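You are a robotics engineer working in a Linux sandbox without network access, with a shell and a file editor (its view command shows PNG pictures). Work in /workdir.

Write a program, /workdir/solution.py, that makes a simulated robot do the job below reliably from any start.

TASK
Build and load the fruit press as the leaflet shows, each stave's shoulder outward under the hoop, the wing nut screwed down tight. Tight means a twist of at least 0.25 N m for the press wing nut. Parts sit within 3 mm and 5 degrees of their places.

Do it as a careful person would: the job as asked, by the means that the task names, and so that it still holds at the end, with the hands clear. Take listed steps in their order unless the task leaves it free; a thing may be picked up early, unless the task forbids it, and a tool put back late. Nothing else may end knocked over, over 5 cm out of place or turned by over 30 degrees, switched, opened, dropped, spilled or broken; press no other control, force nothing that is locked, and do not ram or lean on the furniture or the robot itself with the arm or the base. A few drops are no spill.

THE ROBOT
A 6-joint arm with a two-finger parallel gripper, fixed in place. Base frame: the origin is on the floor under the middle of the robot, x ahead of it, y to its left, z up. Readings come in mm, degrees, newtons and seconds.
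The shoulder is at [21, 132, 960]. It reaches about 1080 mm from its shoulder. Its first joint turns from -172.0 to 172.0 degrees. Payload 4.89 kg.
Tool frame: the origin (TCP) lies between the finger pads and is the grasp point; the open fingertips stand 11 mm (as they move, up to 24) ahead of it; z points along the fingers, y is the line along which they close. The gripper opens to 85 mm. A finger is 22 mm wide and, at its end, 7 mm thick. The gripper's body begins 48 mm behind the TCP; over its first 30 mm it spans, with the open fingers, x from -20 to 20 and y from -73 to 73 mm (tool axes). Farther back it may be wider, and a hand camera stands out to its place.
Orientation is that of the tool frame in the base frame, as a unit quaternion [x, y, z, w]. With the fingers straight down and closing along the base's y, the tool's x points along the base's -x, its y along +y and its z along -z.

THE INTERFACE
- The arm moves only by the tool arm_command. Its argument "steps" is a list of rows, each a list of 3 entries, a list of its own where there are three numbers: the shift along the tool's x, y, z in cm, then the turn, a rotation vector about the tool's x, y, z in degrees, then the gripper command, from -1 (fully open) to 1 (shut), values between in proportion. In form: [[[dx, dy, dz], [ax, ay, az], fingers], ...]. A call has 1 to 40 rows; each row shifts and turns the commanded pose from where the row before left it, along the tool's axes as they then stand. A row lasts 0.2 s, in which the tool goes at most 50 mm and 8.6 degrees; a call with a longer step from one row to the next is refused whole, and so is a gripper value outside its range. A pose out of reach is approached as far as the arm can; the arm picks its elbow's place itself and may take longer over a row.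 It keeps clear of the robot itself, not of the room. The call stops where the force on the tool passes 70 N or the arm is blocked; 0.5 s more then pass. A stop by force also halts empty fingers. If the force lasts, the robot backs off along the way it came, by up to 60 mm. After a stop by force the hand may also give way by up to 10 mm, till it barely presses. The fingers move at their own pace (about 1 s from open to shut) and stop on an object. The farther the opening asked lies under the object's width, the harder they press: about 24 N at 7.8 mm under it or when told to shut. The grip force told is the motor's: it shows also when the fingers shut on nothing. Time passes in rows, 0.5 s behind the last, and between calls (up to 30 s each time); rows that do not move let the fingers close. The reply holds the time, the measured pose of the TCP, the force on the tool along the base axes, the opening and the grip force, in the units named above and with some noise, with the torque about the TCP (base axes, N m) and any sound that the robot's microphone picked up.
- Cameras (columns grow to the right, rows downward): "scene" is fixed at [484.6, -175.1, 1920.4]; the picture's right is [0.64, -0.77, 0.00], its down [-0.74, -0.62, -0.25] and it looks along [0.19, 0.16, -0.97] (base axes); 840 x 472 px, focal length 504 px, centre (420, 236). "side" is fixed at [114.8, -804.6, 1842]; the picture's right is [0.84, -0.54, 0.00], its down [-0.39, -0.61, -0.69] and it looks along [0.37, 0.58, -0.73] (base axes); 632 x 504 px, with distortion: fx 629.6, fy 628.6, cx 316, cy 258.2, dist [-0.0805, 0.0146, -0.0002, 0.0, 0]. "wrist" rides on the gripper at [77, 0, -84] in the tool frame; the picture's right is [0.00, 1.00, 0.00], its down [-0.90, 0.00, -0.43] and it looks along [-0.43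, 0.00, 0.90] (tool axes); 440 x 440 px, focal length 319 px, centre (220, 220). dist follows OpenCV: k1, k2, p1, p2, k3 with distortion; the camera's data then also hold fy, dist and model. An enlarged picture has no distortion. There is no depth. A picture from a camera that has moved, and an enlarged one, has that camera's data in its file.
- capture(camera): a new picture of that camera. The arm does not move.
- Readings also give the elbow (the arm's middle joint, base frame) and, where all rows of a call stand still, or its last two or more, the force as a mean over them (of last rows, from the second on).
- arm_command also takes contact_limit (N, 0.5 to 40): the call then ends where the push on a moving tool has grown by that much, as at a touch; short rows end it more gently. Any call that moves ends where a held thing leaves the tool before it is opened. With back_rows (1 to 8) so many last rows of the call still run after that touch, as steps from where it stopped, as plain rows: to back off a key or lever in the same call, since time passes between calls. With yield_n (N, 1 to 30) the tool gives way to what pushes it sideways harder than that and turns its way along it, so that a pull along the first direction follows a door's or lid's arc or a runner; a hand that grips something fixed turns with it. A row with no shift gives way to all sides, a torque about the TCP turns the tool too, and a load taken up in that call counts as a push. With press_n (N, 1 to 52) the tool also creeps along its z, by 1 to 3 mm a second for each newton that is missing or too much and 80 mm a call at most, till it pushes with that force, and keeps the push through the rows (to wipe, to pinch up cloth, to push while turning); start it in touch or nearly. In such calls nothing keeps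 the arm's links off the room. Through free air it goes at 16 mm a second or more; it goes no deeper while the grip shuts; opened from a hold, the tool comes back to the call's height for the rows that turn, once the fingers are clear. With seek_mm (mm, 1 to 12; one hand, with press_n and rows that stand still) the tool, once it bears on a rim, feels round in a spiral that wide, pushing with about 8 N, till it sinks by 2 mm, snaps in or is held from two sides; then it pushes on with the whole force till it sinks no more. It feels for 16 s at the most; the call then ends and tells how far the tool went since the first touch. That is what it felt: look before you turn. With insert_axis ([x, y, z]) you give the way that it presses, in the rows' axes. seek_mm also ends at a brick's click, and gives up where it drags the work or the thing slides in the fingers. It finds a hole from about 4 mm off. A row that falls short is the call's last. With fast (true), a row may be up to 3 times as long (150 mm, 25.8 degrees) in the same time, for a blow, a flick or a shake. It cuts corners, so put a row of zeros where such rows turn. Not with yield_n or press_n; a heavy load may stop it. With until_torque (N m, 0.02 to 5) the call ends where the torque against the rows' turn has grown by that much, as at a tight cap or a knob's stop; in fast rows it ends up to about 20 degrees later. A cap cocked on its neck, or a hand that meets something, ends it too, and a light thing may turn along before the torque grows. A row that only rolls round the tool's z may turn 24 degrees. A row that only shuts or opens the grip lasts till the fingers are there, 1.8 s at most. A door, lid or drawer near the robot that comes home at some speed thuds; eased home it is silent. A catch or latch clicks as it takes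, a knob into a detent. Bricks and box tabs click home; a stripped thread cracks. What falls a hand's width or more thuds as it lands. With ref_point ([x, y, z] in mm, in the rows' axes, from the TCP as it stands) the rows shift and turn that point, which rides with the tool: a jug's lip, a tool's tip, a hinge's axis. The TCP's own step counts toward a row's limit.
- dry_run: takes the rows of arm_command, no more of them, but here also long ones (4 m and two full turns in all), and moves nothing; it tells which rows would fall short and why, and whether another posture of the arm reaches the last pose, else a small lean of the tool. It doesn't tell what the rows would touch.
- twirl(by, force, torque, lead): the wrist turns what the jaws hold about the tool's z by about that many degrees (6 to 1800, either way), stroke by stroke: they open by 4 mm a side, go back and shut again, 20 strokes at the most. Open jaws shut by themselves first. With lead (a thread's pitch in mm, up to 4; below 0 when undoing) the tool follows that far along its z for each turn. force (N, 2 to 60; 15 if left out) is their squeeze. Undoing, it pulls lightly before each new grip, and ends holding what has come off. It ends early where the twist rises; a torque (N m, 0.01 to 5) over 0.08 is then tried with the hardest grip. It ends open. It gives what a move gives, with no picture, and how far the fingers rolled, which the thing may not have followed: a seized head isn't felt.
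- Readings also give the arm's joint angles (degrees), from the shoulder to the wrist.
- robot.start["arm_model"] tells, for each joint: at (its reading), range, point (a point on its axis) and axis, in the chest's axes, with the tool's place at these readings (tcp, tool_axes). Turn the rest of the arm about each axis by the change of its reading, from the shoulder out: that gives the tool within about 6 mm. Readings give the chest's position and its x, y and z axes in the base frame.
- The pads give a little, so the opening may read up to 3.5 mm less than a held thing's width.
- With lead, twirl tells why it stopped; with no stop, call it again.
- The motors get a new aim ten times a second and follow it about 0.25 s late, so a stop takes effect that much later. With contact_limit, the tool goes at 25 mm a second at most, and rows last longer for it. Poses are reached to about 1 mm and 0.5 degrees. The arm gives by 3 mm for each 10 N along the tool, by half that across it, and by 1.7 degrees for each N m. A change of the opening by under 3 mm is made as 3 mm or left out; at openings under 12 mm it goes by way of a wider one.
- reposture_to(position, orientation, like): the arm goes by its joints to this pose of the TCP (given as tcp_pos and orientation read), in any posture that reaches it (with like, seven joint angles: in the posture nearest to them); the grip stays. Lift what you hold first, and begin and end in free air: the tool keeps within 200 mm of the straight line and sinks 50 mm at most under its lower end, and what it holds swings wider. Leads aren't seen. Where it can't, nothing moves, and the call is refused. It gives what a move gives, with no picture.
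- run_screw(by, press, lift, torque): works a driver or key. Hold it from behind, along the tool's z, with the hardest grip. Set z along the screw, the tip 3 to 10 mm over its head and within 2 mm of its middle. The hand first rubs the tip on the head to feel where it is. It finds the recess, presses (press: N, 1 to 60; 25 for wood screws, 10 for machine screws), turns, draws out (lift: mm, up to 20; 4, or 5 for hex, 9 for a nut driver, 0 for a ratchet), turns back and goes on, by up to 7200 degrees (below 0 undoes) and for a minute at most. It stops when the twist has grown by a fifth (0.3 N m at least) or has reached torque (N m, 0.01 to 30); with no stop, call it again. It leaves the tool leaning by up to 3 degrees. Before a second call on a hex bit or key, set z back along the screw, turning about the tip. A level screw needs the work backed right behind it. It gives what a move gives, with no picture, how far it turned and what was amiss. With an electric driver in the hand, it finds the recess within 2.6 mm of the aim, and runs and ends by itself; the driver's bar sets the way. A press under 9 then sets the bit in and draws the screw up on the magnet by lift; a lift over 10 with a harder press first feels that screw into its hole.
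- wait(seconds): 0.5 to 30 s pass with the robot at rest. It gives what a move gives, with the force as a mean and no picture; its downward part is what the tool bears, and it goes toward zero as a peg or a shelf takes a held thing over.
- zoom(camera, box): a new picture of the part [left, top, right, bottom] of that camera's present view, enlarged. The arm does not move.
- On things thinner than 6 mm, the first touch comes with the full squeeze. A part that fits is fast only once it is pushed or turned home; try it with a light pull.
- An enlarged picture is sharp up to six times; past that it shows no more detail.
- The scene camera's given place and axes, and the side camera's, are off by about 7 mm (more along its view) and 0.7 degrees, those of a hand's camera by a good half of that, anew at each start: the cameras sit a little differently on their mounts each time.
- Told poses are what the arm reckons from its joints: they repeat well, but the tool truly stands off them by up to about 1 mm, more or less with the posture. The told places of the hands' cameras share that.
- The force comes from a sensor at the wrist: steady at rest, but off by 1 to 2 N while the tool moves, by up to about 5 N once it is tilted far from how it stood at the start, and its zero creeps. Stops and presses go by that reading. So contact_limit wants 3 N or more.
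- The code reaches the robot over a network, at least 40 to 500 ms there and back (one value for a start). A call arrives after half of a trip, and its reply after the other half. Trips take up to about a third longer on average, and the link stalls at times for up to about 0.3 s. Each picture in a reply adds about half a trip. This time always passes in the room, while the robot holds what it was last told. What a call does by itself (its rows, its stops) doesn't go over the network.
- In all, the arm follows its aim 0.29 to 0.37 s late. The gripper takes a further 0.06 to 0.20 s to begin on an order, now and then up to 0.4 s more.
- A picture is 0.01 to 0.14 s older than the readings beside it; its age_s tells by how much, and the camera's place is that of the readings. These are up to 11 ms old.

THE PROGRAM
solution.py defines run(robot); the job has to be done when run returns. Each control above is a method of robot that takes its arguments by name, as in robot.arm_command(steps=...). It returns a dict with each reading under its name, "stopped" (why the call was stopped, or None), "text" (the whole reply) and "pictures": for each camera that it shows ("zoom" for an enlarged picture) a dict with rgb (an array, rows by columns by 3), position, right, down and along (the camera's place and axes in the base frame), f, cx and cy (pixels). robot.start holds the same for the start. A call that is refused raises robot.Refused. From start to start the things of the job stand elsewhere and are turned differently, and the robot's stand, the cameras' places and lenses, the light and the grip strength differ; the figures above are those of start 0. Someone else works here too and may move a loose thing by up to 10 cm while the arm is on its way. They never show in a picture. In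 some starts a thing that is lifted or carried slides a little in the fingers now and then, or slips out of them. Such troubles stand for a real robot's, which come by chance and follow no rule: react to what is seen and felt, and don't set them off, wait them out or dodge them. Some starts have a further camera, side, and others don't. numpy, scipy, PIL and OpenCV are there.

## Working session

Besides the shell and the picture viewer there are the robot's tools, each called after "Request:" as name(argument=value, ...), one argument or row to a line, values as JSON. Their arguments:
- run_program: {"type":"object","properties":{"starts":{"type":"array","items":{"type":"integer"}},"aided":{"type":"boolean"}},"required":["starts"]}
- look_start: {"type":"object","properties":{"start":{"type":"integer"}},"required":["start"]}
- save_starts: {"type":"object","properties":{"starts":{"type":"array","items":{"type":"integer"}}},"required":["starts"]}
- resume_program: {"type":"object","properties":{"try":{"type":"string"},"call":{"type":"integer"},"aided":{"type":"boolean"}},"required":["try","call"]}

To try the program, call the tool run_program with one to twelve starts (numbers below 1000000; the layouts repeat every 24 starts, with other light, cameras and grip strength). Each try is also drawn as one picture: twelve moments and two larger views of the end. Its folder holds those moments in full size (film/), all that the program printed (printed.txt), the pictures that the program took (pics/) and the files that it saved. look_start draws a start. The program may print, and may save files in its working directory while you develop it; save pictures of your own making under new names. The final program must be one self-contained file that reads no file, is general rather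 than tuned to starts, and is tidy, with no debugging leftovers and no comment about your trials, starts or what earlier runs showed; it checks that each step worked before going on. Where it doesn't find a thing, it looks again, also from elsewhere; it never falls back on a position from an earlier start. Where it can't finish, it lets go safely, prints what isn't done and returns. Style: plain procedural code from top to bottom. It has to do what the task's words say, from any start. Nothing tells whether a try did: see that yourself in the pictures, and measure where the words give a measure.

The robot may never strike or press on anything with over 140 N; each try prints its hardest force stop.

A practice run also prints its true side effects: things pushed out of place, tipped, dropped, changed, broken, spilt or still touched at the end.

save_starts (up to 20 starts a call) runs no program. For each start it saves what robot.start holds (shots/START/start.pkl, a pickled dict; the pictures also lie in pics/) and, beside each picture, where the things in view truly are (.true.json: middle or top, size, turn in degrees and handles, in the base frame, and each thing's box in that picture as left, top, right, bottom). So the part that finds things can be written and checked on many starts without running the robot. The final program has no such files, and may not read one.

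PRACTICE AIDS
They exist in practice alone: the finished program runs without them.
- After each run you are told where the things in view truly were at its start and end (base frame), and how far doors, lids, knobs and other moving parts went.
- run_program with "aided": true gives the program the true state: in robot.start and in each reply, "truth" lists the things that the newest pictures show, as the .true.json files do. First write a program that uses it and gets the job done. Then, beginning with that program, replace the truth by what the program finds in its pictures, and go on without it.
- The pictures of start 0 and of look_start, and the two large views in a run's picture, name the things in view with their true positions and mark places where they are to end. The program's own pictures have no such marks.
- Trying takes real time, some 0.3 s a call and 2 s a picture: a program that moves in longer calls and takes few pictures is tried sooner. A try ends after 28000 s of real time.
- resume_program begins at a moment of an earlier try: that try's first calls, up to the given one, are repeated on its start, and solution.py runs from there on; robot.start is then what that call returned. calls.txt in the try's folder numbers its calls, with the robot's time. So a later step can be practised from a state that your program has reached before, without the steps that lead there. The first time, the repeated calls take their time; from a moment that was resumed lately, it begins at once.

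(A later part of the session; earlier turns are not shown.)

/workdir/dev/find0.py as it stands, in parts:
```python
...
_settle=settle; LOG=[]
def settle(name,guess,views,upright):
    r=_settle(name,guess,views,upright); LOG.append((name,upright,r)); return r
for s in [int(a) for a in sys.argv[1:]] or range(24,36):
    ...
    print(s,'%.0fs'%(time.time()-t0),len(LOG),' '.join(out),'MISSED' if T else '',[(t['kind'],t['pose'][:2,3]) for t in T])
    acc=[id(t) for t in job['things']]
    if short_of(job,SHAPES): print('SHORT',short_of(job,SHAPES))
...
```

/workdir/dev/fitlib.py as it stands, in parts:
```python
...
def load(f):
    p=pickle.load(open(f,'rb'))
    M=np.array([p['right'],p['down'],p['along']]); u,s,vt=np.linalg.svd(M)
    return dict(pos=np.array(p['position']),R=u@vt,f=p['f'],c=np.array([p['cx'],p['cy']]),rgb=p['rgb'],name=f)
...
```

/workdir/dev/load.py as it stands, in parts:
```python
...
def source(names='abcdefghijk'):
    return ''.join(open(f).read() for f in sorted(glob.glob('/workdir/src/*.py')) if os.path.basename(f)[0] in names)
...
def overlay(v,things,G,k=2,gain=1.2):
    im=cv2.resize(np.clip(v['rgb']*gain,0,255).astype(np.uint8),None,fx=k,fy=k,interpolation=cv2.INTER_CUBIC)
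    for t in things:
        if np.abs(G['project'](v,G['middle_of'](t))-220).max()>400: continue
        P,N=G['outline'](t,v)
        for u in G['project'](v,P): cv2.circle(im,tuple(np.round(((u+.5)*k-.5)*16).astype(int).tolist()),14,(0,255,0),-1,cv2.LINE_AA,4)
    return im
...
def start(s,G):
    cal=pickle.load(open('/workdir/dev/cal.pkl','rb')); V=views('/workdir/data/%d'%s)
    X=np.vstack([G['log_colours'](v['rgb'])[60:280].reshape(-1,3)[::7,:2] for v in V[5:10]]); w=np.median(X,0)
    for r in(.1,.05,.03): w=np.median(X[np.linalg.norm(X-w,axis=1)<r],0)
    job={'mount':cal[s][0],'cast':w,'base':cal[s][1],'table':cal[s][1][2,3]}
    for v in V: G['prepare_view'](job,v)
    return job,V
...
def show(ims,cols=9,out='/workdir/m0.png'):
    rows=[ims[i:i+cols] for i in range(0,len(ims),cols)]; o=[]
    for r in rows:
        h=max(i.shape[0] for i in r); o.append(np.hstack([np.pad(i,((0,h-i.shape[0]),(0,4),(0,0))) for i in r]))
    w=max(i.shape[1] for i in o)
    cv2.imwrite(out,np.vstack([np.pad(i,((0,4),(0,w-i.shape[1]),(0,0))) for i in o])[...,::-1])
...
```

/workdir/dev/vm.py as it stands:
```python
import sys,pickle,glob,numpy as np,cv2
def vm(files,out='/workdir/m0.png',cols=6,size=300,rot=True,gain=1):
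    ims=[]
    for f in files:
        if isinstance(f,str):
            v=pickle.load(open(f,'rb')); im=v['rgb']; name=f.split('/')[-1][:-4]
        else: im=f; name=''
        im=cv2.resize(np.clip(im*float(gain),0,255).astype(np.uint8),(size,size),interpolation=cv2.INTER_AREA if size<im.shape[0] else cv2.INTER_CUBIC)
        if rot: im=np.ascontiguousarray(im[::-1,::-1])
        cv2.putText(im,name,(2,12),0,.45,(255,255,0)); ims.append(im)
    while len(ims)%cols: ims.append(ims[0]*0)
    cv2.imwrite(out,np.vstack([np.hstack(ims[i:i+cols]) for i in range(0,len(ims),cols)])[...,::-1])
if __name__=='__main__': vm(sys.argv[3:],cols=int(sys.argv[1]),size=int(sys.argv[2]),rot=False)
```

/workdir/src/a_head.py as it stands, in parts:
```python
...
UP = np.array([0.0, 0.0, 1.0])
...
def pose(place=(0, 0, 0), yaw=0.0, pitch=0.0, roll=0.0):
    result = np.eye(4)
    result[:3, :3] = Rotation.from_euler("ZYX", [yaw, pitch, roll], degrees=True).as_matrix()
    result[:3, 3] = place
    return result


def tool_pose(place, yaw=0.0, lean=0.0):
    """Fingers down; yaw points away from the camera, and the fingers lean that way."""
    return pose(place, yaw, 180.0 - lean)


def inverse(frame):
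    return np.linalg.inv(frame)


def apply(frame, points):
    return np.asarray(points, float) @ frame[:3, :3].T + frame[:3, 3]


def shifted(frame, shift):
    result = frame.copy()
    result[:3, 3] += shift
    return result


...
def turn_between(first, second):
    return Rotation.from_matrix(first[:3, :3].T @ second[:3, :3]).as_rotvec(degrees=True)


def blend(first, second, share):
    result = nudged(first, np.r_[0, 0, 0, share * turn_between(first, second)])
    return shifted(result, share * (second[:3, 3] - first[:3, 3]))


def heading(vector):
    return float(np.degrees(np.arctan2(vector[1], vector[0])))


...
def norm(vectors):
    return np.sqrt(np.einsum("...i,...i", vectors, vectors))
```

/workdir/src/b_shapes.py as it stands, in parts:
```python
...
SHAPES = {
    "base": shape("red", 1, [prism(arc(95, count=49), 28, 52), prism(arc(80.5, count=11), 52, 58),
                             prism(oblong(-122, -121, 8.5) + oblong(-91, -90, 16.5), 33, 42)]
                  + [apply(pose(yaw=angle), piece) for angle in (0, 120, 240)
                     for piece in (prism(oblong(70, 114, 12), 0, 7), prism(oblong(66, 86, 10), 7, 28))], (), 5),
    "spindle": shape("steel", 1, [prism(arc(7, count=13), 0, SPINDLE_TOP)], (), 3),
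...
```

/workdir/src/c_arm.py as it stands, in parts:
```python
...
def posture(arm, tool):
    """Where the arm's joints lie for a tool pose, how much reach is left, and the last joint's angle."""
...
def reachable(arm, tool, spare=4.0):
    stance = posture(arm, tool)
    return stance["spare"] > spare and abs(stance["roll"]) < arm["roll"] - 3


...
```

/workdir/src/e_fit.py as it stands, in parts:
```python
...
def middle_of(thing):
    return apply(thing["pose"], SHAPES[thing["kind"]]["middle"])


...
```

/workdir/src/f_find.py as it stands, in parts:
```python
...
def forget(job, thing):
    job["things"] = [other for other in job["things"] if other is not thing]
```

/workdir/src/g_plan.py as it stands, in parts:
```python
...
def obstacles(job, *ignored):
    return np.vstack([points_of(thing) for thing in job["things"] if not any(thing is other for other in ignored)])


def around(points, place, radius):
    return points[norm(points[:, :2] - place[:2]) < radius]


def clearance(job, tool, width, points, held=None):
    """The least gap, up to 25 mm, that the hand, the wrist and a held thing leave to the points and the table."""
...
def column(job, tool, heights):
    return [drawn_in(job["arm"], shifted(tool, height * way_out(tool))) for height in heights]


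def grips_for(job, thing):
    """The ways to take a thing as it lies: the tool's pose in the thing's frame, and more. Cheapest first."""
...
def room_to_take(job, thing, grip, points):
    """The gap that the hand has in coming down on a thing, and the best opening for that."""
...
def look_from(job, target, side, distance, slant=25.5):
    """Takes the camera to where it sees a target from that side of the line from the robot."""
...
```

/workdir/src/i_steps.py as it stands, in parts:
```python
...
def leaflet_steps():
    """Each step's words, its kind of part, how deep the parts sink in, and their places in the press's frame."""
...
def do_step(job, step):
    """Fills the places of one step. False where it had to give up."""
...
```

View /workdir/start0/pics/000_scene.png

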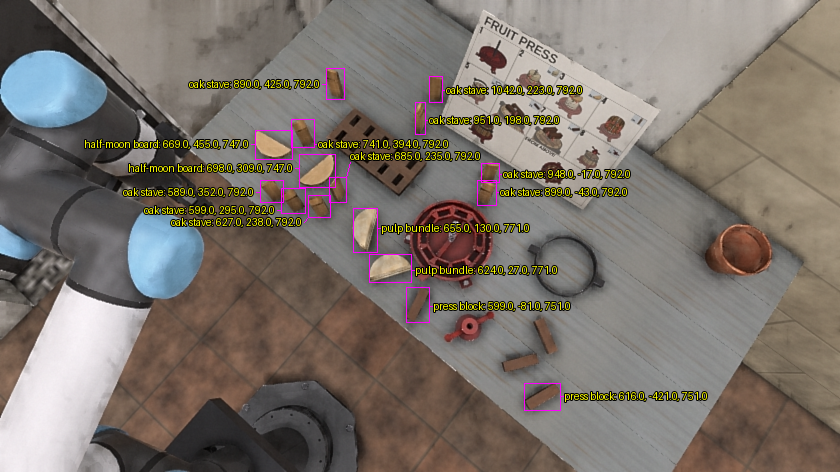

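```bash
cd /workdir/dev && python - <<'E'
s=open('find0.py').read()
s=s.replace("""def settle(name,guess,views,upright):
    r=_settle(name,guess,views,upright); LOG.append((name,upright,r)); return r""","""def settle(job,name,guess,views):
    r=_settle(job,name,guess,views); LOG.append((name,r['pose'][2,2]>.99,r)); return r""")
s=s.replace("    acc=[id(t)","    pickle.dump(job,open('job%d.pkl'%s,'wb'))\n    acc=[id(t)")
open('find0.py','w').write(s)
E
(python find0.py 24 25 26 27 28 29 > /tmp/a.txt 2>&1 &  python find0.py 30 31 32 33 34 35 > /tmp/b.txt 2>&1; wait); cat /tmp/a.txt /tmp/b.txt
```

```text
24 11s 33 le62 ra80 bo91 pu88 pu94 bo93 st96 st65(2,1,0;9) st89 st89 st90 st92 st89 st90 st91 st89 bl91 bl87 bl90 bl83 wi90 ho74  []
     rej ['49bo', '43pu', '42bo', '39pu']
25 11s 32 le64 ra80 bo97 bo96 pu93 pu93 st93 st87 st83 st92 st86 st89 st88 st92 st91 st91 bl90 bl91 bl88 bl89 wi91 ho64  []
     rej ['55bo', '50bo', '35pu']
26 11s 31 le76 ra82 bo96 bo93 pu88 pu89 st86 st90 st92 st93 st94 st89 st77 st93 st84 st81 bl91 bl92 bl91 bl90 wi91 ho75  []
     rej ['48pu', '48bo', '47bo', '45st', '43bl', '41bo', '40pu']
27 11s 33 le54 ra85 bo86 pu90 pu89 bo85 st86 st84 st93 st85 st76 st86 st89 st83 st82 st83 bl89 bl92 bl90 bl90 wi89 ho66  []
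     rej ['50bo', '44pu', '41bo', '41bl', '37pu']
28 11s 29 le53 ra82 bo92 bo86 pu88 pu89 st88 st66 st85 st87 st83 st84 st82 st65 st87 st89 bl88 bl80 bl77 bl75 wi90 ho68  []
     rej ['36pu', '36bo']
29 13s 40 le70 ra84 bo93 pu88 bo94 pu92 st63 st93 st93 st89 st94 st89 st93 st92 st88 bl92 bl94 bl88 bl91 wi93 ho60 st63GHOST[1057. -654.  742.] TILT MISSED [('stave', array([473., 127.]))]
     rej ['59st*', '46st', '45st', '42st', '40bo', '40bo', '37pu']
30 13s 39 le61 ra80 bo90 bo91 pu89 pu90 st86 st90 st80 st61 st92 st90 st90 st87 st87 bl89 bl86 bl82 bl87 wi92 ho59 st81  []
     rej ['55st*', '51bo', '47bl', '44bo', '41bo', '39pu', '35pu']
31 11s 34 le69 ra62 bo86 bo79 pu76 pu73 st80(-0,1,0;15) st65 st76 st74 st75 st76 st75 st62(-1,1,0;-10) st70 st66 bl89 bl76 bl67 bl77 wi62 ho52  []
     rej ['46bo', '38pu', '35bo']
32 16s 58 le63 ra79 bo89 pu81 bo95 st85 st82 st86 st86 st81 st85 st89 st83 st81 st84 bl80 bl89 bl89 bl84 wi78 ho59 MISSED [('pulp bundle', array([926.,  17.]))]
SHORT ['pulp bundle']
     rej ['48bo', '45pu*', '44bo*', '42bo*', '41pu*', '40pu*', '40bo*', '39pu', '39bo*', '37bo*', '37bo', '35pu*']
33 11s 32 le43 ra86 bo92 bo94 pu76 pu88 st79(9,-1,-0;-170) st91 st89 st86 st85 st84 st83 st92 st86 st91 bl88 bl89 bl92 bl85 wi90 ho59  []
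     rej ['56bo', '49bo', '44pu', '41pu', '36bo']
34 9s 30 le14 ra73 bo91 bo91 pu91 pu90 st91 st93 st70 st84 st92 st92 st88 st87 st84 st86 bl90 bl83 bl87 bl89 wi85 ho61  []
     rej ['53bo', '51bo', '48pu', '43bl']
35 11s 31 le12 ra84 bo93 bo94 pu80 pu81 st92 st80 st83 st93 st86 st80 st89 st81 st93 st92 bl92 bl88 bl85 bl86 wi92 ho64  []
     rej ['41pu', '40bo', '40bl']
```

```bash
cd /workdir/dev && cat > mock.py <<'E'
# planning-only dry test on saved layouts
from load import *
exec(source()); G=globals()
S={}
def move(job,path,step=45.0,turn=8.0,**o):
    stops=[job['aim']]
    for g in path:
        a=stops[-1]; n=int(np.ceil(max(norm(g[:3,3]-a[:3,3])/step,norm(turn_between(a,g))/turn,1)))
        stops+=[blend(a,g,(k+1)/n) for k in range(n)]
    S['rows']+=len(stops)
    pts=obstacles(job,*S.get('ign',[])); w=job['width'] if job['held'] else job['opening']
    for a,b in zip(stops,stops[1:]):
        if not reachable(job['arm'],b,0): S['warn'].append('unreach %s %s'%(S['ph'],b[:3,3].round()))
        if abs(posture(job['arm'],a)['roll']-posture(job['arm'],b)['roll'])>60: S['warn'].append('rolljump %s'%S['ph'])
        for f in (blend(a,b,.5),b):
            c=clearance(job,f,w,around(pts,f[:3,3],450),job['held']); S['gap'][S['ph']]=min(S['gap'].get(S['ph'],99),c)
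            if job['held'] and S['ph']=='carry':
                S['hs'].append(apply(f@inverse(job['held']['grip']),SHAPES[job['held']['kind']]['corners'])[:,2].min()-job['table'])
    job['aim']=job['tool']=stops[-1]; return True
def set_grip(job,o): job['opening']=o; job['width']=o or S['w']
def study(job,t):
    S['ph']='look'
    for side in (-50,50): look_from(job,middle_of(t),side,280)
    return True
def take(job,thing,plan):
    tool=thing['pose']@plan['grip']; job['opening']=plan['opening']; S['ph']='go'
    travel(job,column(job,tool,[80])[0]); job['width']=plan['opening']; S['ph']='down'; S['ign']=[thing]
    move(job,column(job,tool,(55,35))+[tool],step=20); S['w']=plan['width']; set_grip(job,0); S['ign']=[]
    job['held']=dict(plan,grip=inverse(thing['pose'])@job['tool'],moves=thing.get('moves',0)+1); forget(job,thing)
    S['log'].append('%s%s'%(thing['kind'][:2],'' if 'place' in plan['goal'] else '*ASIDE*')); return True
_carry=carry
def carry(job,goal,door):
    S['ph']='carry'; S['hs']=[]; t=time.time(); n=S['rows']; S['tr']=0
    r=_carry(job,goal,door); h=np.array(S['hs']); S['log'][-1]+='(%d/%d r%d g%.0f%s)'%(np.median(h),h.max(),S['rows']-n,S['gap'].pop('carry'),' TRAVEL' if S['tr'] else ''); S['ph']='set'; return r
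_travel=travel
def travel(job,g): S['tr']=1; return _travel(job,g)
def measure_held(job,g): pass
def lower(job,goal,entry): job['aim']=job['tool']=goal@job['held']['grip']; return True
_lg=let_go
def let_go(job):
    S['ph']='leave'; r=_lg(job); return r
def check_place(job,t):
    S['ph']='look'
    if t['kind']!='stave':
        for side in (-50,50): look_from(job,middle_of(t),side,270)
def check_press(job):
    S['ph']='look'
    for side in (-140,-45,45,140): look_from(job,apply(job['press'],70*UP),side,270)
    return True
def start_nut(job): return True
def screw_down(job): return True
def survey(job,*a): S['log'].append('SURVEY')
st=pickle.load(open('/workdir/runs/015_start26/state_0144.pkl','rb'))
for s in [int(a) for a in sys.argv[1:]]:
    job=pickle.load(open('job%d.pkl'%s,'rb')); t0=time.time()
    job['things']=[t for t in job['things'] if t['pose'][2,2]>.99]
    job.update(arm=st['arm'],held=None,opening=85,width=85,press=job['base']@pose(42*UP)); job['aim']=job['tool']=tool_pose((600,0,1200))
    S.update(rows=0,warn=[],gap={},log=[])
    res=[int(do_step(job,step)) for step in leaflet_steps()]
    print(s,res,'%.0fs'%(time.time()-t0),'rows',S['rows'],{k:round(float(v),1) for k,v in S['gap'].items()},S['warn'][:4],'\n   ',' '.join(S['log']),flush=True)
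E
(timeout 560 python mock.py 24 25 26 27 28 29 > /tmp/a.txt 2>&1 & timeout 560 python mock.py 30 31 32 33 34 35 > /tmp/b.txt 2>&1; wait); cat /tmp/a.txt /tmp/b.txt
```

```text
24 [1, 1, 0, 1, 1, 1, 1] 66s rows 2715 {'look': 25.0, 'go': 25.0, 'down': 3.4, 'leave': 0.4} [] 
    pu(100/143 r31 g2) pu(123/200 r53 g2) bo(109/200 r46 g2) bo(118/120 r29 g2 TRAVEL) st(72/74 r35 g4) st(55/73 r19 g4) st(45/72 r26 g4) st(7/72 r36 g4) st(170/170 r37 g4 TRAVEL) st(7/72 r34 g4) st(7/72 r53 g5) st(7/72 r40 g4) st*ASIDE*(7/12 r23 g25) st(7/72 r50 g4) SURVEY SURVEY SURVEY SURVEY ho(158/200 r45 g12) bl(163/170 r36 g2) bl(87/166 r40 g2) bl(58/166 r37 g3) bl(212/212 r29 g3 TRAVEL) wi(166/200 r37 g12)
25 [1, 1, 1, 1, 1, 1, 1] 85s rows 2819 {'look': 25.0, 'go': 17.9, 'down': 10.1, 'leave': 0.4} [] 
    pu(95/178 r44 g2) pu(110/125 r30 g2) bo(125/187 r43 g2) bo*ASIDE*(11/13 r17 g12) bo(186/200 r50 g2 TRAVEL) st(74/76 r36 g3) st(73/76 r22 g-3) st(43/73 r25 g4) st(33/72 r35 g4) st(40/72 r35 g4) st(28/72 r43 g4) st(39/72 r43 g4) st(169/169 r52 g4 TRAVEL) st(7/72 r64 g4) st(20/72 r65 g4) ho(158/200 r34 g12) bl(116/166 r36 g2) bl(86/166 r42 g2) bl(7/166 r57 g3) bl(43/170 r41 g3) wi(161/200 r34 g12)
26 [1, 1, 1, 1, 1, 1, 1] 75s rows 2596 {'look': 25.0, 'go': 25.0, 'down': 3.2, 'leave': 0.4} [] 
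    pu(84/178 r42 g-4) pu(73/80 r23 g2) bo(68/200 r54 g2) bo(61/187 r58 g2) st(75/120 r38 g4) st(37/73 r44 g5) st(7/73 r40 g4) st(7/73 r48 g4) st(7/72 r41 g4) st(7/72 r36 g4) st(45/72 r43 g4) st(44/72 r41 g4) st(44/73 r37 g4) st(7/73 r36 g4) ho(152/200 r33 g12) bl(127/170 r35 g2) bl(7/166 r47 g2) bl(7/170 r68 g3) bl(7/200 r61 g3) wi(92/200 r39 g12)
27 [1, 1, 1, 1, 1, 1, 1] 76s rows 2820 {'look': 25.0, 'go': 25.0, 'down': 13.7, 'leave': 0.4} [] 
    pu(80/116 r33 g2) pu(80/178 r72 g2) bo(123/187 r43 g2) bo*ASIDE*(13/48 r25 g18) bo(43/187 r166 g2) st(72/76 r36 g4) st(34/73 r44 g4) st(71/74 r20 g4) st(71/74 r22 g4) st(64/72 r18 g4) st(47/72 r34 g4) st(7/72 r28 g4) st(45/72 r45 g4) st(7/72 r47 g4) st(7/73 r55 g4) ho(56/200 r47 g12) bl(165/170 r35 g2) bl(121/166 r34 g2) bl(66/166 r38 g3) bl(7/166 r58 g3) wi(147/200 r30 g12)
28 [1, 1, 1, 1, 1, 1, 1] 86s rows 2706 {'look': 25.0, 'go': 22.4, 'down': 5.1, 'leave': 0.4} [] 
    pu(123/178 r34 g2) pu(124/200 r59 g2) bo(125/200 r44 g2) bo(125/187 r56 g2) st(72/75 r20 g-0) st(63/74 r35 g4) st(11/73 r38 g5) st(69/71 r18 g4) st(16/73 r36 g4) st(46/72 r31 g4) st(7/72 r45 g4) st(7/73 r60 g4) st(7/72 r40 g4) st(7/73 r47 g4) ho(90/200 r39 g12) bl(121/170 r33 g2) bl(132/200 r40 g3) bl(23/170 r46 g3) bl(168/200 r35 g3) wi(129/200 r34 g12)
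29 [1, 1, 0, 1, 1, 1, 1] 78s rows 2382 {'look': 25.0, 'go': 25.0, 'down': 10.8, 'leave': 0.4} [] 
    pu(125/178 r43 g2) pu(75/200 r60 g2) bo(105/187 r49 g2) bo(62/200 r61 g2) st(73/76 r24 g-5) st(43/72 r39 g4) st(67/74 r25 g4) st(71/73 r23 g4) st(7/72 r34 g4) st(34/73 r45 g4) st(34/73 r36 g4) st(7/73 r44 g4) st(7/73 r52 g4) SURVEY SURVEY SURVEY SURVEY ho(129/200 r35 g12) bl(168/170 r35 g2) bl(160/200 r38 g2) bl(23/170 r44 g3) bl(19/200 r53 g3) wi(147/200 r31 g12)
30 [1, 1, 1, 1, 1, 1, 0] 70s rows 2600 {'look': 25.0, 'go': 25.0, 'down': 8.9, 'leave': 0.4} [] 
    pu(118/200 r40 g2) pu(74/83 r41 g2) bo(114/200 r44 g2) bo(74/187 r56 g2) st(72/76 r32 g4) st(41/120 r39 g4) st(11/72 r30 g4) st(40/73 r25 g4) st(46/73 r35 g4) st(47/72 r26 g4) st(44/72 r42 g4) st(7/72 r42 g4) st(7/73 r38 g4) st(7/73 r49 g4) ho(119/200 r38 g12) bl(136/166 r28 g2) bl(157/200 r35 g2) bl(91/167 r34 g3) bl(86/200 r48 g3) SURVEY SURVEY SURVEY SURVEY
31 [1, 1, 1, 1, 1, 1, 1] 76s rows 2787 {'look': 25.0, 'go': 25.0, 'down': 11.8, 'leave': 0.4} [] 
    pu(80/134 r39 g-0) pu(83/178 r48 g2) bo(85/187 r49 g2) bo(88/200 r64 g2) st(71/74 r18 g2) st(70/72 r22 g4) st(72/74 r31 g4) st(7/73 r48 g4) st(30/73 r46 g4) st(17/72 r24 g4) st(7/72 r47 g4) st(35/73 r46 g4) st(32/72 r45 g4) st*ASIDE*(7/12 r22 g25) st(7/73 r44 g4) ho(166/200 r34 g12) bl(133/200 r44 g2) bl(95/176 r42 g2) bl(17/170 r45 g3) bl(7/200 r55 g3) wi(161/200 r28 g12)
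32 [0, 1, 1, 1, 1, 1, 1] 72s rows 2472 {'look': 25.0, 'go': 25.0, 'down': 9.1, 'leave': 0.4} [] 
    pu(120/127 r47 g2) SURVEY SURVEY SURVEY SURVEY bo(124/187 r44 g2) bo(124/200 r60 g2) st(72/75 r30 g4) st(44/72 r23 g4) st(58/73 r32 g4) st(42/73 r30 g5) st(7/72 r40 g4) st(7/72 r29 g4) st(31/73 r44 g4) st(43/90 r50 g4) st(32/73 r54 g4) st(7/72 r53 g4) ho(138/200 r35 g12) bl(97/166 r33 g2) bl(47/170 r44 g2) bl(31/166 r43 g3) bl(61/170 r36 g3) wi(172/200 r30 g-1)
33 [1, 1, 1, 1, 1, 1, 1] 74s rows 2675 {'look': 25.0, 'go': 25.0, 'down': 4.9, 'leave': 0.4} [] 
    pu(86/145 r36 g2) pu(109/200 r46 g2) bo(101/187 r54 g2) bo(55/200 r71 g2) st(72/76 r37 g4) st(69/73 r26 g4) st(49/73 r37 g4) st(7/73 r33 g4) st(170/170 r30 g4 TRAVEL) st(7/73 r37 g4) st(45/72 r34 g4) st(7/72 r34 g4) st(7/72 r47 g4) st(7/72 r58 g4) ho(115/200 r38 g12) bl(136/170 r30 g2) bl(135/166 r30 g2) bl(7/166 r41 g3) bl(11/200 r54 g3) wi(166/200 r36 g12)
34 [1, 1, 1, 1, 1, 1, 1] 93s rows 2787 {'look': 25.0, 'go': 25.0, 'down': 7.6, 'leave': 0.4} [] 
    pu(110/200 r45 g2) pu(80/178 r47 g2) bo(115/187 r47 g2) bo(61/200 r57 g2) st(71/74 r30 g4) st(46/72 r27 g4) st(45/73 r29 g4) st(44/72 r39 g4) st(34/73 r40 g4) st(7/72 r50 g4) st(7/72 r33 g4) st(36/73 r53 g4) st(7/73 r43 g4) st*ASIDE*(18/45 r26 g19) st(7/73 r51 g4) ho(129/200 r37 g12) bl(132/170 r32 g2) bl(45/166 r43 g2) bl(11/170 r50 g3) bl(172/200 r31 g3) wi(160/200 r31 g12)
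35 [1, 1, 1, 1, 1, 1, 1] 75s rows 2568 {'look': 25.0, 'go': 25.0, 'down': 8.5, 'leave': 0.4} [] 
    pu(119/200 r41 g2) pu(187/197 r41 g2 TRAVEL) bo(113/200 r44 g2) bo(76/187 r52 g2) st(53/72 r30 g4) st(70/73 r22 g4) st(70/74 r18 g4) st(64/72 r26 g4) st(26/72 r26 g4) st(7/72 r36 g5) st(24/72 r41 g4) st(45/72 r52 g4) st(26/72 r53 g4) st(7/73 r49 g4) ho(162/200 r39 g12) bl(141/166 r30 g2) bl(130/200 r45 g2) bl(7/166 r44 g3) bl(7/166 r59 g3) wi(120/200 r32 g12)
```

```bash
cd /workdir/dev && cat > t2.py <<'E'
import sys; A=sys.argv[1:]; sys.argv=sys.argv[:1]
exec(open('mock.py').read())
def setup(s):
    job=pickle.load(open('job%d.pkl'%s,'rb'))
    job['things']=[t for t in job['things'] if t['pose'][2,2]>.99]
    job.update(arm=st['arm'],held=None,opening=85,width=85,press=job['base']@pose(42*UP)); job['aim']=job['tool']=tool_pose((600,0,1200))
    S.update(rows=0,warn=[],gap={},log=[]); return job
def pic(job,out='/workdir/m0.png',ways=()):
    im=np.full((800,1500,3),255,np.uint8)
    def uv(p): return np.c_[750-p[:,1],1200-p[:,0]].astype(np.int32)
    for u in uv(job['bare']): cv2.circle(im,tuple(u.tolist()),2,(220,220,220),-1)
    for t in job['things']:
        for pc in SHAPES[t['kind']]['pieces']: cv2.polylines(im,[cv2.convexHull(uv(apply(t['pose'],pc)))],True,(0,0,200),1)
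    for w in ways: cv2.polylines(im,[uv(w)],False,(0,160,0),1)
    return im
if __name__=='__main__':
    ims=[]
    for s in (24,30):
        job=setup(s); ims.append(pic(job))
        for t in job['things']:
            if t['kind'] in (('stave',) if s==24 else ('wing nut',)):
                pts=obstacles(job,t); print(s,t['kind'],t['pose'][:2,3].round(),round(heading(t['pose'][:3,0])),[round(float(room_to_take(job,t,g,pts)[0])) for g in grips_for(job,t)[:22]])
    cv2.imwrite('/workdir/m0.png',cv2.resize(np.vstack(ims),None,fx=.7,fy=.7,interpolation=cv2.INTER_AREA))
E
python t2.py
```

```text
24 stave [889. 425.] -159 [0, 0, 0, 0, 0, 0, 0, 0, 0, 0, 0, 0, 0, 0, 0, 0, 0, 0, 0, 0, 0, 0]
24 stave [901. -42.] -156 [11, 11, 10, 10, 11, 11, 11, 11, 11, 11, 11, 11, 8, 8, 0, 0, 11, 11, 1, 1, 0, 0]
24 stave [1042.  224.] 30 [0, 0, 0, 0, 0, 0, 0, 0, 0, 0, 0, 0, 0, 0, 0, 0, 0, 0, 0, 0, 0, 0]
24 stave [951. 199.] -76 [0, 0, 11, 11, 0, 0, 0, 0, 11, 11, 0, 0, 11, 11, 0, 0, 0, 0, 11, 11, 0, 0]
24 stave [741. 394.] -116 [11, 11, 11, 11, 11, 11, 11, 11, 11, 11, 11, 11, 11, 11, 11, 11, 11, 11, 0, 0, 11, 11]
24 stave [948. -16.] 35 [11, 11, 0, 0, 11, 11, 10, 10, 0, 0, 11, 11, 0, 0, 8, 8, 11, 11, 0, 0, -7, -7]
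24 stave [627. 239.] -121 [11, 11, 11, 11, 11, 11, 11, 11, 11, 11, 11, 11, 11, 11, 11, 11, 6, 6, 4, 4, 7, 7]
24 stave [599. 295.] -110 [11, 11, 11, 11, 11, 11, 10, 10, 11, 11, 10, 10, 8, 8, 6, 6, 11, 11, 3, 3, 1, 1]
24 stave [684. 235.] 97 [0, 11, 0, 11, 0, 11, 0, 11, 0, 11, 0, 11, 11, 0, 0, 11, 5, 5, 0, 5, 0, 11]
24 stave [588. 352.] 64 [11, 11, 11, 11, 11, 11, 10, 10, 11, 11, 11, 11, 11, 11, 6, 6, 11, 11, 11, 11, 0, 0]
30 wing nut [ 876. -171.] 10 [0, 0, 0, 0, 0, 0, 0, 0, 0, 0, -4, -4, 0, 0, -10, -30, 0, 0]
```

View /workdir/m0.png

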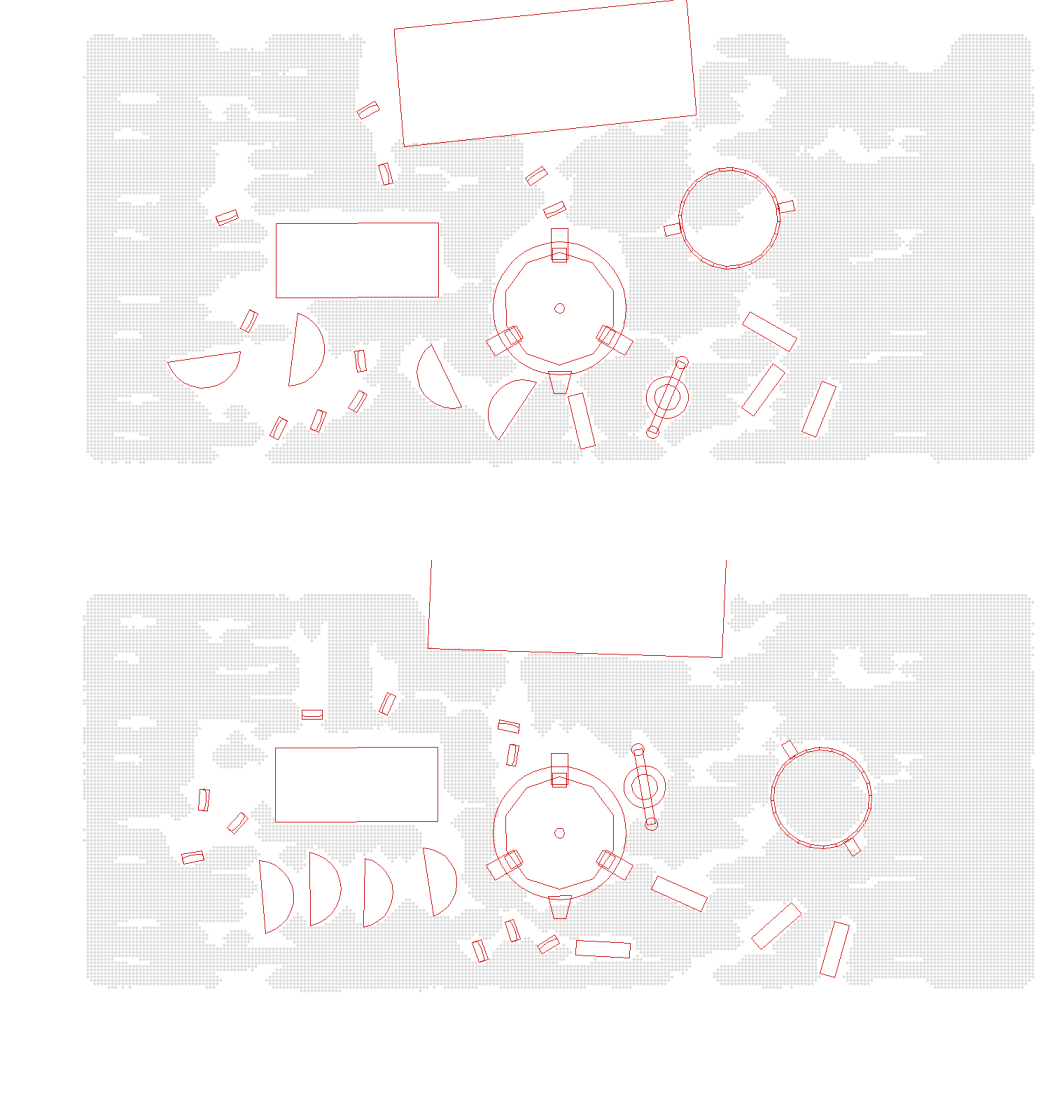

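```bash
cd /workdir/dev && cat > t3.py <<'E'
from t2 import *
job=setup(24); print(job['arm'])
for t in job['things']:
    if t['kind']=='stave' and t['pose'][0,3]>880 and t['pose'][1,3]>200:
        pts=obstacles(job,t); print(t['pose'][:2,3].round(),round(heading(t['pose'][:3,0])))
        for g in grips_for(job,t):
            T=t['pose']@g['grip']; p=posture(job['arm'],shifted(T,30*UP))
            if p['spare']>-25: print('   ',g['width'],g['grip'][:3,3].round(),T[:3,2].round(2),T[:3,0].round(2),round(p['spare']),round(p['roll']),round(float(room_to_take(job,t,g,pts)[0])))
job=setup(30)
t=[t for t in job['things'] if t['kind']=='wing nut'][0]
for g in grips_for(job,t):
    T=t['pose']@g['grip']; p=posture(job['arm'],shifted(T,30*UP))
    print('   ',g['width'],g['grip'][:3,3].round(),T[:3,2].round(2),T[:3,0].round(2),round(p['spare']),round(p['roll']),[round(float(clearance(job,T,w,obstacles(job,t))),1) for w in (42,45,50)])
E
python t3.py
```

```text
{'axis': array([ 59.9,   0.2, 960. ]), 'upper': np.float64(424.9661404067046), 'fore': np.float64(391.9594859897421), 'wrist': np.float64(10006.778855013741), 'side': np.float64(134.03512), 'hand': np.float64(242.05833), 'roll': 175.0}
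[889. 425.] -159
    10 [ -2.  -0. 105.] [ 0. -0. -1.] [-0.36  0.93 -0.  ] -22 88 0
    10 [ -2.  -0. 105.] [ 0. -0. -1.] [ 0.36 -0.93  0.  ] -22 -92 0
    10 [ -2.   3. 105.] [-0.09  0.24 -0.97] [-0.35  0.9   0.26] -16 83 0
    10 [ -2.   3. 105.] [-0.09  0.24 -0.97] [ 0.35 -0.9  -0.26] -16 -97 0
    10 [ -2.  -0. 108.] [ 0. -0. -1.] [-0.36  0.93 -0.  ] -23 88 0
    10 [ -2.  -0. 108.] [ 0. -0. -1.] [ 0.36 -0.93  0.  ] -23 -92 0
    10 [ -2.   3. 108.] [-0.09  0.24 -0.97] [-0.35  0.9   0.26] -17 83 0
    10 [ -2.   3. 108.] [-0.09  0.24 -0.97] [ 0.35 -0.9  -0.26] -17 -97 0
    10 [ -2.   7. 106.] [-0.18  0.47 -0.87] [ 0.31 -0.81 -0.5 ] -14 -102 0
    10 [ -2.   7. 106.] [-0.18  0.47 -0.87] [-0.31  0.81  0.5 ] -14 78 0
    29.6 [ -2.  -0. 103.] [ 0. -0. -1.] [0.93 0.36 0.  ] -22 178 0
    29.6 [ -2.  -0. 103.] [ 0. -0. -1.] [-0.93 -0.36 -0.  ] -22 -2 0
    10 [ -2.  10. 104.] [-0.25  0.66 -0.71] [-0.25  0.66  0.71] -15 71 0
    10 [ -2.  10. 104.] [-0.25  0.66 -0.71] [ 0.25 -0.66 -0.71] -15 -109 0
    29.6 [  1.   0. 102.] [ 0.24  0.09 -0.97] [0.9  0.35 0.26] 46 178 0
    29.6 [  1.   0. 102.] [ 0.24  0.09 -0.97] [-0.9  -0.35 -0.26] 46 -2 11
    13.4 [ 0. -0. 71.] [ 0. -0. -1.] [-0.36  0.93 -0.  ] -15 88 0
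    13.4 [ 0.  0. 71.] [ 0. -0. -1.] [ 0.36 -0.93  0.  ] -15 -92 0
    29.6 [ 0.  0. 71.] [ 0. -0. -1.] [0.93 0.36 0.  ] -14 178 0
    29.6 [ 0.  0. 71.] [ 0. -0. -1.] [-0.93 -0.36 -0.  ] -14 -2 0
    29.6 [  4.   0. 101.] [ 0.47  0.18 -0.87] [0.81 0.31 0.5 ] 104 178 0
    29.6 [  4.   0. 101.] [ 0.47  0.18 -0.87] [-0.81 -0.31 -0.5 ] 104 -2 10
    10 [ -2.  12. 101.] [-0.31  0.81 -0.5 ] [-0.18  0.47  0.87] -23 60 0
    10 [ -2.  12. 101.] [-0.31  0.81 -0.5 ] [ 0.18 -0.47 -0.87] -23 -120 0
    13.4 [ 0.  3. 71.] [-0.09  0.24 -0.97] [-0.35  0.9   0.26] -9 83 0
    13.4 [ 0.  3. 71.] [-0.09  0.24 -0.97] [ 0.35 -0.9  -0.26] -9 -97 0
    13.4 [ 0. -3. 71.] [ 0.09 -0.24 -0.97] [-0.35  0.9  -0.26] -23 92 0
    13.4 [ 0. -3. 71.] [ 0.09 -0.24 -0.97] [ 0.35 -0.9   0.26] -23 -88 0
    29.6 [ 3.  0. 70.] [ 0.24  0.09 -0.97] [0.9  0.35 0.26] 52 178 0
    29.6 [ 3.  0. 70.] [ 0.24  0.09 -0.97] [-0.9  -0.35 -0.26] 52 -2 11
    13.4 [ 0.  7. 70.] [-0.18  0.47 -0.87] [ 0.31 -0.81 -0.5 ] -7 -102 0
    13.4 [ 0.  7. 70.] [-0.18  0.47 -0.87] [-0.31  0.81  0.5 ] -7 78 0
    29.6 [ 6.  0. 69.] [ 0.47  0.18 -0.87] [0.81 0.31 0.5 ] 108 178 0
    29.6 [ 6.  0. 69.] [ 0.47  0.18 -0.87] [-0.81 -0.31 -0.5 ] 108 -2 -4
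    29.6 [ 7.  0. 99.] [ 0.66  0.25 -0.71] [0.66 0.25 0.71] 145 178 0
    29.6 [ 7.  0. 99.] [ 0.66  0.25 -0.71] [-0.66 -0.25 -0.71] 145 -2 -4
    13.4 [ 0. 10. 68.] [-0.25  0.66 -0.71] [-0.25  0.66  0.71] -9 71 0
    13.4 [ 0. 10. 68.] [-0.25  0.66 -0.71] [ 0.25 -0.66 -0.71] -9 -109 0
    29.6 [ 9.  0. 67.] [ 0.66  0.25 -0.71] [0.66 0.25 0.71] 146 178 0
    29.6 [ 9.  0. 67.] [ 0.66  0.25 -0.71] [-0.66 -0.25 -0.71] 146 -2 -6
    29.6 [ 9.  0. 96.] [ 0.81  0.31 -0.5 ] [0.47 0.18 0.87] 162 179 0
    29.6 [ 9.  0. 96.] [ 0.81  0.31 -0.5 ] [-0.47 -0.18 -0.87] 162 -1 -42
    13.4 [ 0. 12. 65.] [-0.31  0.81 -0.5 ] [-0.18  0.47  0.87] -19 60 0
    13.4 [ 0. 12. 65.] [-0.31  0.81 -0.5 ] [ 0.18 -0.47 -0.87] -19 -120 0
    29.6 [11.  0. 64.] [ 0.81  0.31 -0.5 ] [0.47 0.18 0.87] 161 179 0
    29.6 [11.  0. 64.] [ 0.81  0.31 -0.5 ] [-0.47 -0.18 -0.87] 161 -1 -69
[1042.  224.] 30
    29.6 [ -8.   0. 101.] [ 0.43  0.25 -0.87] [-0.75 -0.43 -0.5 ] 28 -25 0
    29.6 [ -8.   0. 101.] [ 0.43  0.25 -0.87] [0.75 0.43 0.5 ] 28 155 0
    29.6 [-6.  0. 69.] [ 0.43  0.25 -0.87] [-0.75 -0.43 -0.5 ] 28 -25 -1
    29.6 [-6.  0. 69.] [ 0.43  0.25 -0.87] [0.75 0.43 0.5 ] 28 155 -1
    29.6 [-11.   0.  99.] [ 0.61  0.35 -0.71] [-0.61 -0.35 -0.71] 68 -22 -8
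    29.6 [-11.   0.  99.] [ 0.61  0.35 -0.71] [0.61 0.35 0.71] 68 158 -8
    29.6 [-9.  0. 67.] [ 0.61  0.35 -0.71] [-0.61 -0.35 -0.71] 66 -22 -23
    29.6 [-9.  0. 67.] [ 0.61  0.35 -0.71] [0.61 0.35 0.71] 66 158 -23
    29.6 [-13.   0.  96.] [ 0.75  0.43 -0.5 ] [0.43 0.25 0.87] 85 163 -46
    29.6 [-13.   0.  96.] [ 0.75  0.43 -0.5 ] [-0.43 -0.25 -0.87] 85 -17 -46
    29.6 [-11.   0.  64.] [ 0.75  0.43 -0.5 ] [0.43 0.25 0.87] 80 163 -45
    29.6 [-11.   0.  64.] [ 0.75  0.43 -0.5 ] [-0.43 -0.25 -0.87] 80 -17 -45
    36 [-0.  0. 34.] [-0.  0. -1.] [-0.98 -0.18  0.  ] 89 -31 [0.0, 0.0, 0.0]
    36 [ 0.  0. 34.] [-0.  0. -1.] [ 0.98  0.18 -0.  ] 89 149 [0.0, 0.0, 0.0]
    36 [-3.  0. 34.] [ 0.25  0.05 -0.97] [-0.95 -0.17 -0.26] 151 -33 [0.0, 0.0, 0.0]
    36 [-3.  0. 34.] [ 0.25  0.05 -0.97] [0.95 0.17 0.26] 151 147 [0.0, 0.0, 0.0]
    36 [ 3.  0. 34.] [-0.25 -0.05 -0.97] [-0.95 -0.17  0.26] 23 -28 [0.0, 0.0, 0.0]
    36 [ 3.  0. 34.] [-0.25 -0.05 -0.97] [ 0.95  0.17 -0.26] 23 152 [0.0, 0.0, 0.0]
    36 [-6.  0. 33.] [ 0.49  0.09 -0.87] [-0.85 -0.16 -0.5 ] 203 -33 [0.0, 0.0, 0.0]
    36 [-6.  0. 33.] [ 0.49  0.09 -0.87] [0.85 0.16 0.5 ] 203 147 [0.0, 0.0, 0.0]
    36 [ 6.  0. 33.] [-0.49 -0.09 -0.87] [-0.85 -0.16  0.5 ] -43 -24 [0.0, 0.0, 0.0]
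    36 [ 6.  0. 33.] [-0.49 -0.09 -0.87] [ 0.85  0.16 -0.5 ] -43 156 [0.0, 0.0, 0.0]
    36 [-9.  0. 31.] [ 0.7   0.13 -0.71] [-0.7  -0.13 -0.71] 237 -30 [-4.0, -4.0, -4.0]
    36 [-9.  0. 31.] [ 0.7   0.13 -0.71] [0.7  0.13 0.71] 237 150 [-4.0, -4.0, -4.0]
    36 [ 9.  0. 31.] [-0.7  -0.13 -0.71] [-0.7  -0.13  0.71] -106 -19 [0.0, 0.0, 0.0]
    36 [ 9.  0. 31.] [-0.7  -0.13 -0.71] [ 0.7   0.13 -0.71] -106 161 [0.0, 0.0, 0.0]
    36 [-11.   0.  28.] [ 0.85  0.16 -0.5 ] [0.49 0.09 0.87] 245 156 [-9.9, -9.9, -9.9]
    36 [-11.   0.  28.] [ 0.85  0.16 -0.5 ] [-0.49 -0.09 -0.87] 245 -24 [-30.3, -30.3, -30.3]
    36 [11.  0. 28.] [-0.85 -0.16 -0.5 ] [-0.49 -0.09  0.87] -163 -13 [-12.2, -12.2, -12.2]
    36 [11.  0. 28.] [-0.85 -0.16 -0.5 ] [ 0.49  0.09 -0.87] -163 167 [-30.3, -30.3, -30.3]
```

```bash
cd /workdir && ls shots shots/0 shots/0/* | head -40; python - <<'E'
import cv2,glob,numpy as np,pickle
ims=[]
for s in range(12):
    d=pickle.load(open('shots/%d/start.pkl'%s,'rb')); ims.append(cv2.resize(d['pictures']['scene']['rgb'][...,::-1],(630,354),interpolation=cv2.INTER_AREA))
cv2.imwrite('m0.png',np.vstack([np.hstack(ims[i:i+3]) for i in range(0,12,3)]))
E
```

```text
shots/0/start.pkl

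shots:
0
1
10
11
2
3
4
5
6
7
8
9

shots/0:
pics
start.pkl

shots/0/pics:
000_scene.json
000_scene.png
000_scene.true.json
000_side.json
000_side.png
000_side.true.json
000_wrist.json
000_wrist.png
000_wrist.true.json
```

View /workdir/m0.png

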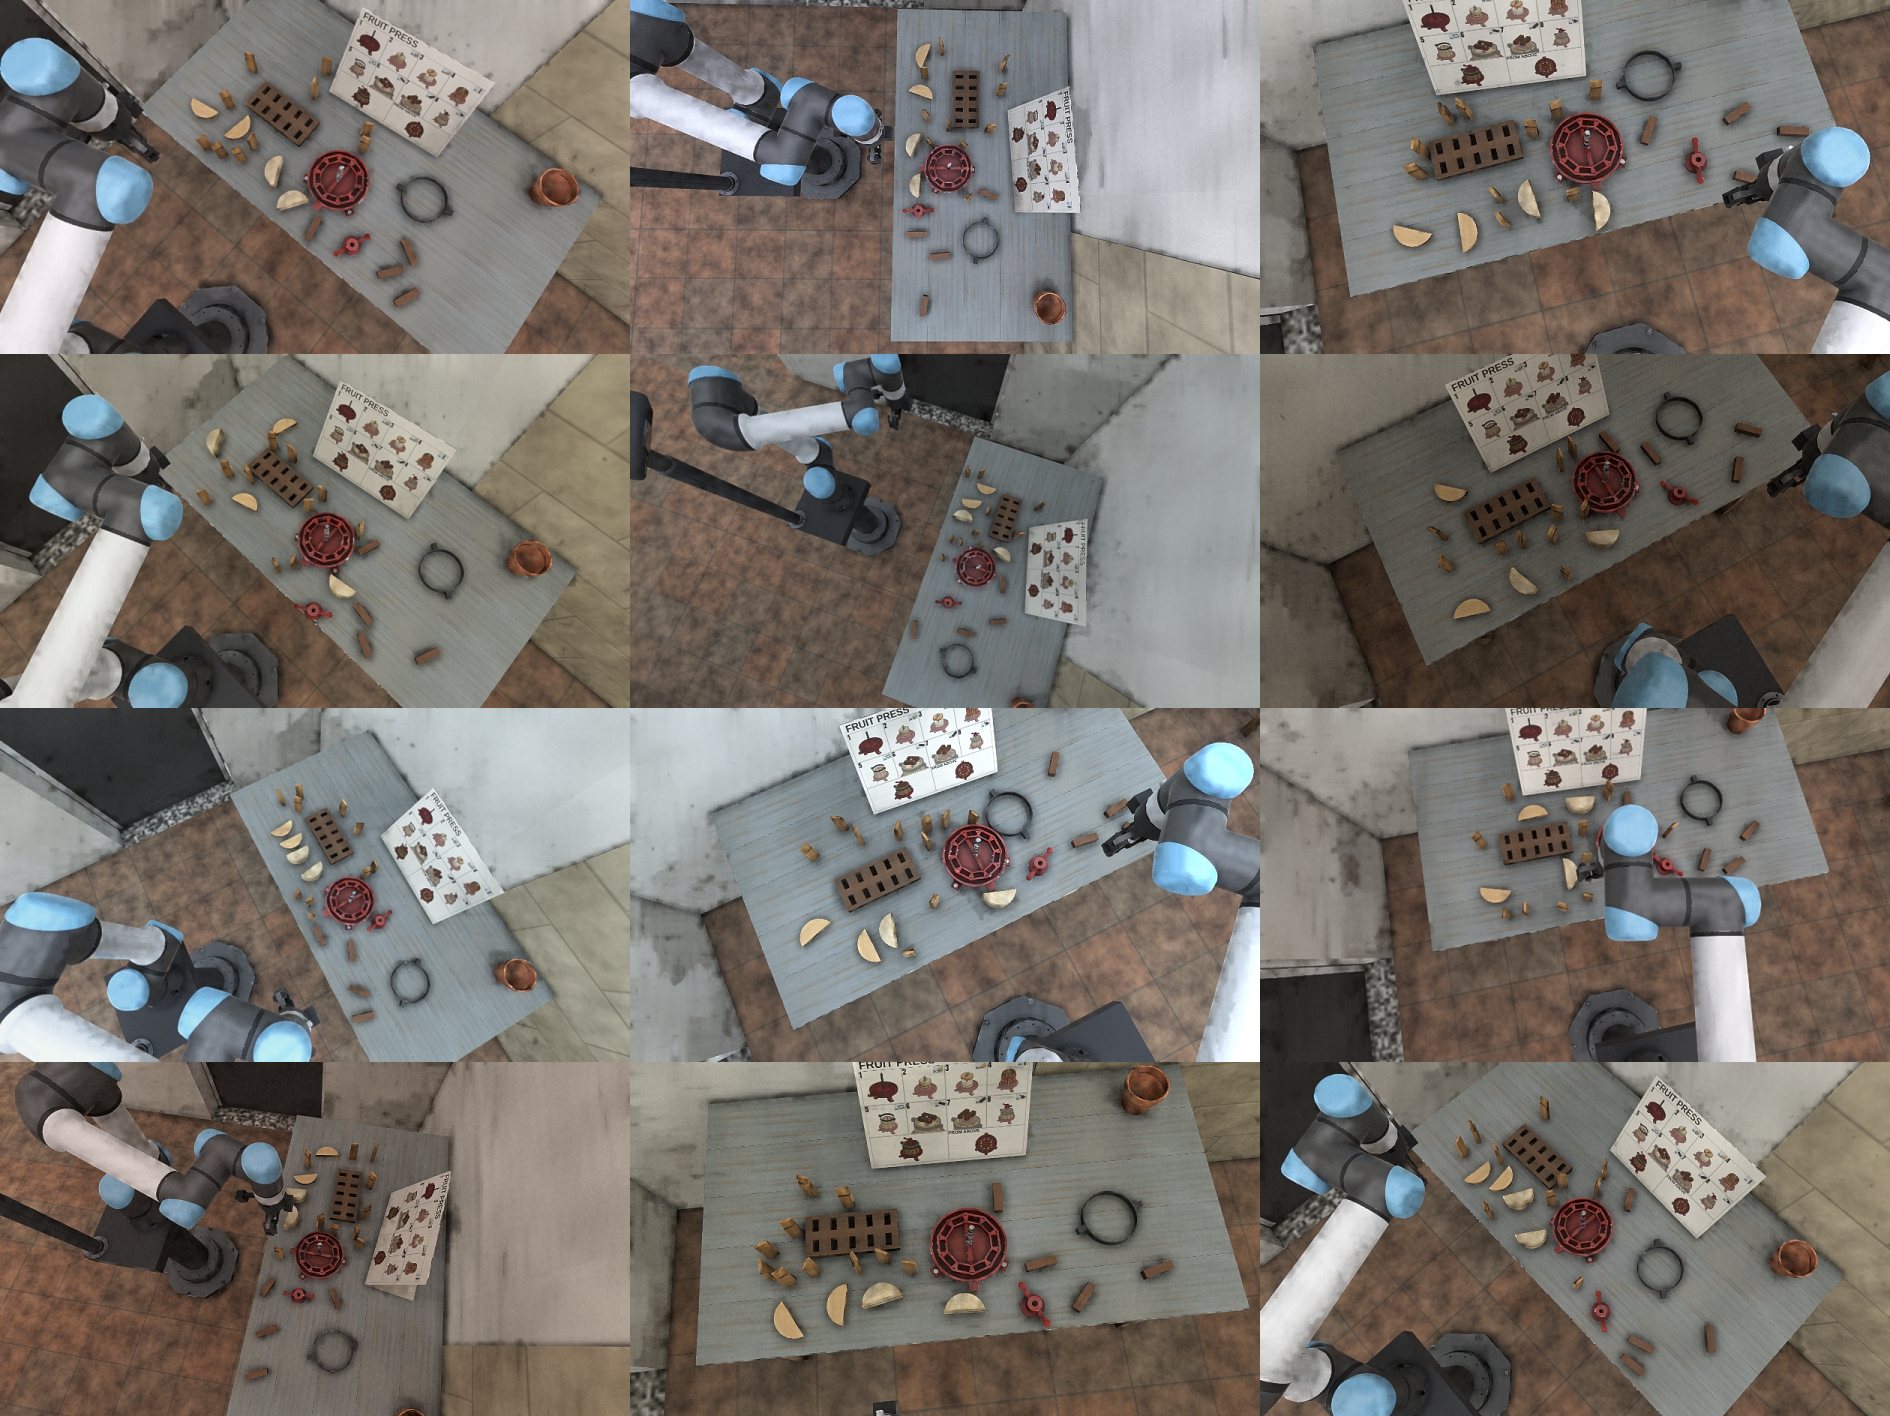

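```bash
cd /workdir/dev && cat > t4.py <<'E'
from load import *
exec(source()); G=globals(); ims=[]
for s in (33,34,35):
    job=pickle.load(open('job%d.pkl'%s,'rb')); _,V=start(s,G); L=[t for t in job['things'] if t['kind']=='leaflet']
    print(s,L[0]['pose'][:3,3],heading(L[0]['pose'][:3,0]))
    V=sorted(V[:11],key=lambda v:-v['colours']['white'].sum())[:4]
    ims+=[overlay(v,L,G,1) for v in V]
show(ims,4)
E
python t4.py
```

```text
33 [987.48  81.92 741.37] -9.09213296615192
34 [1081.11   17.36  740.54] 6.193116335820659
35 [1049.84  -67.8   738.65] -2.651114790449857
```

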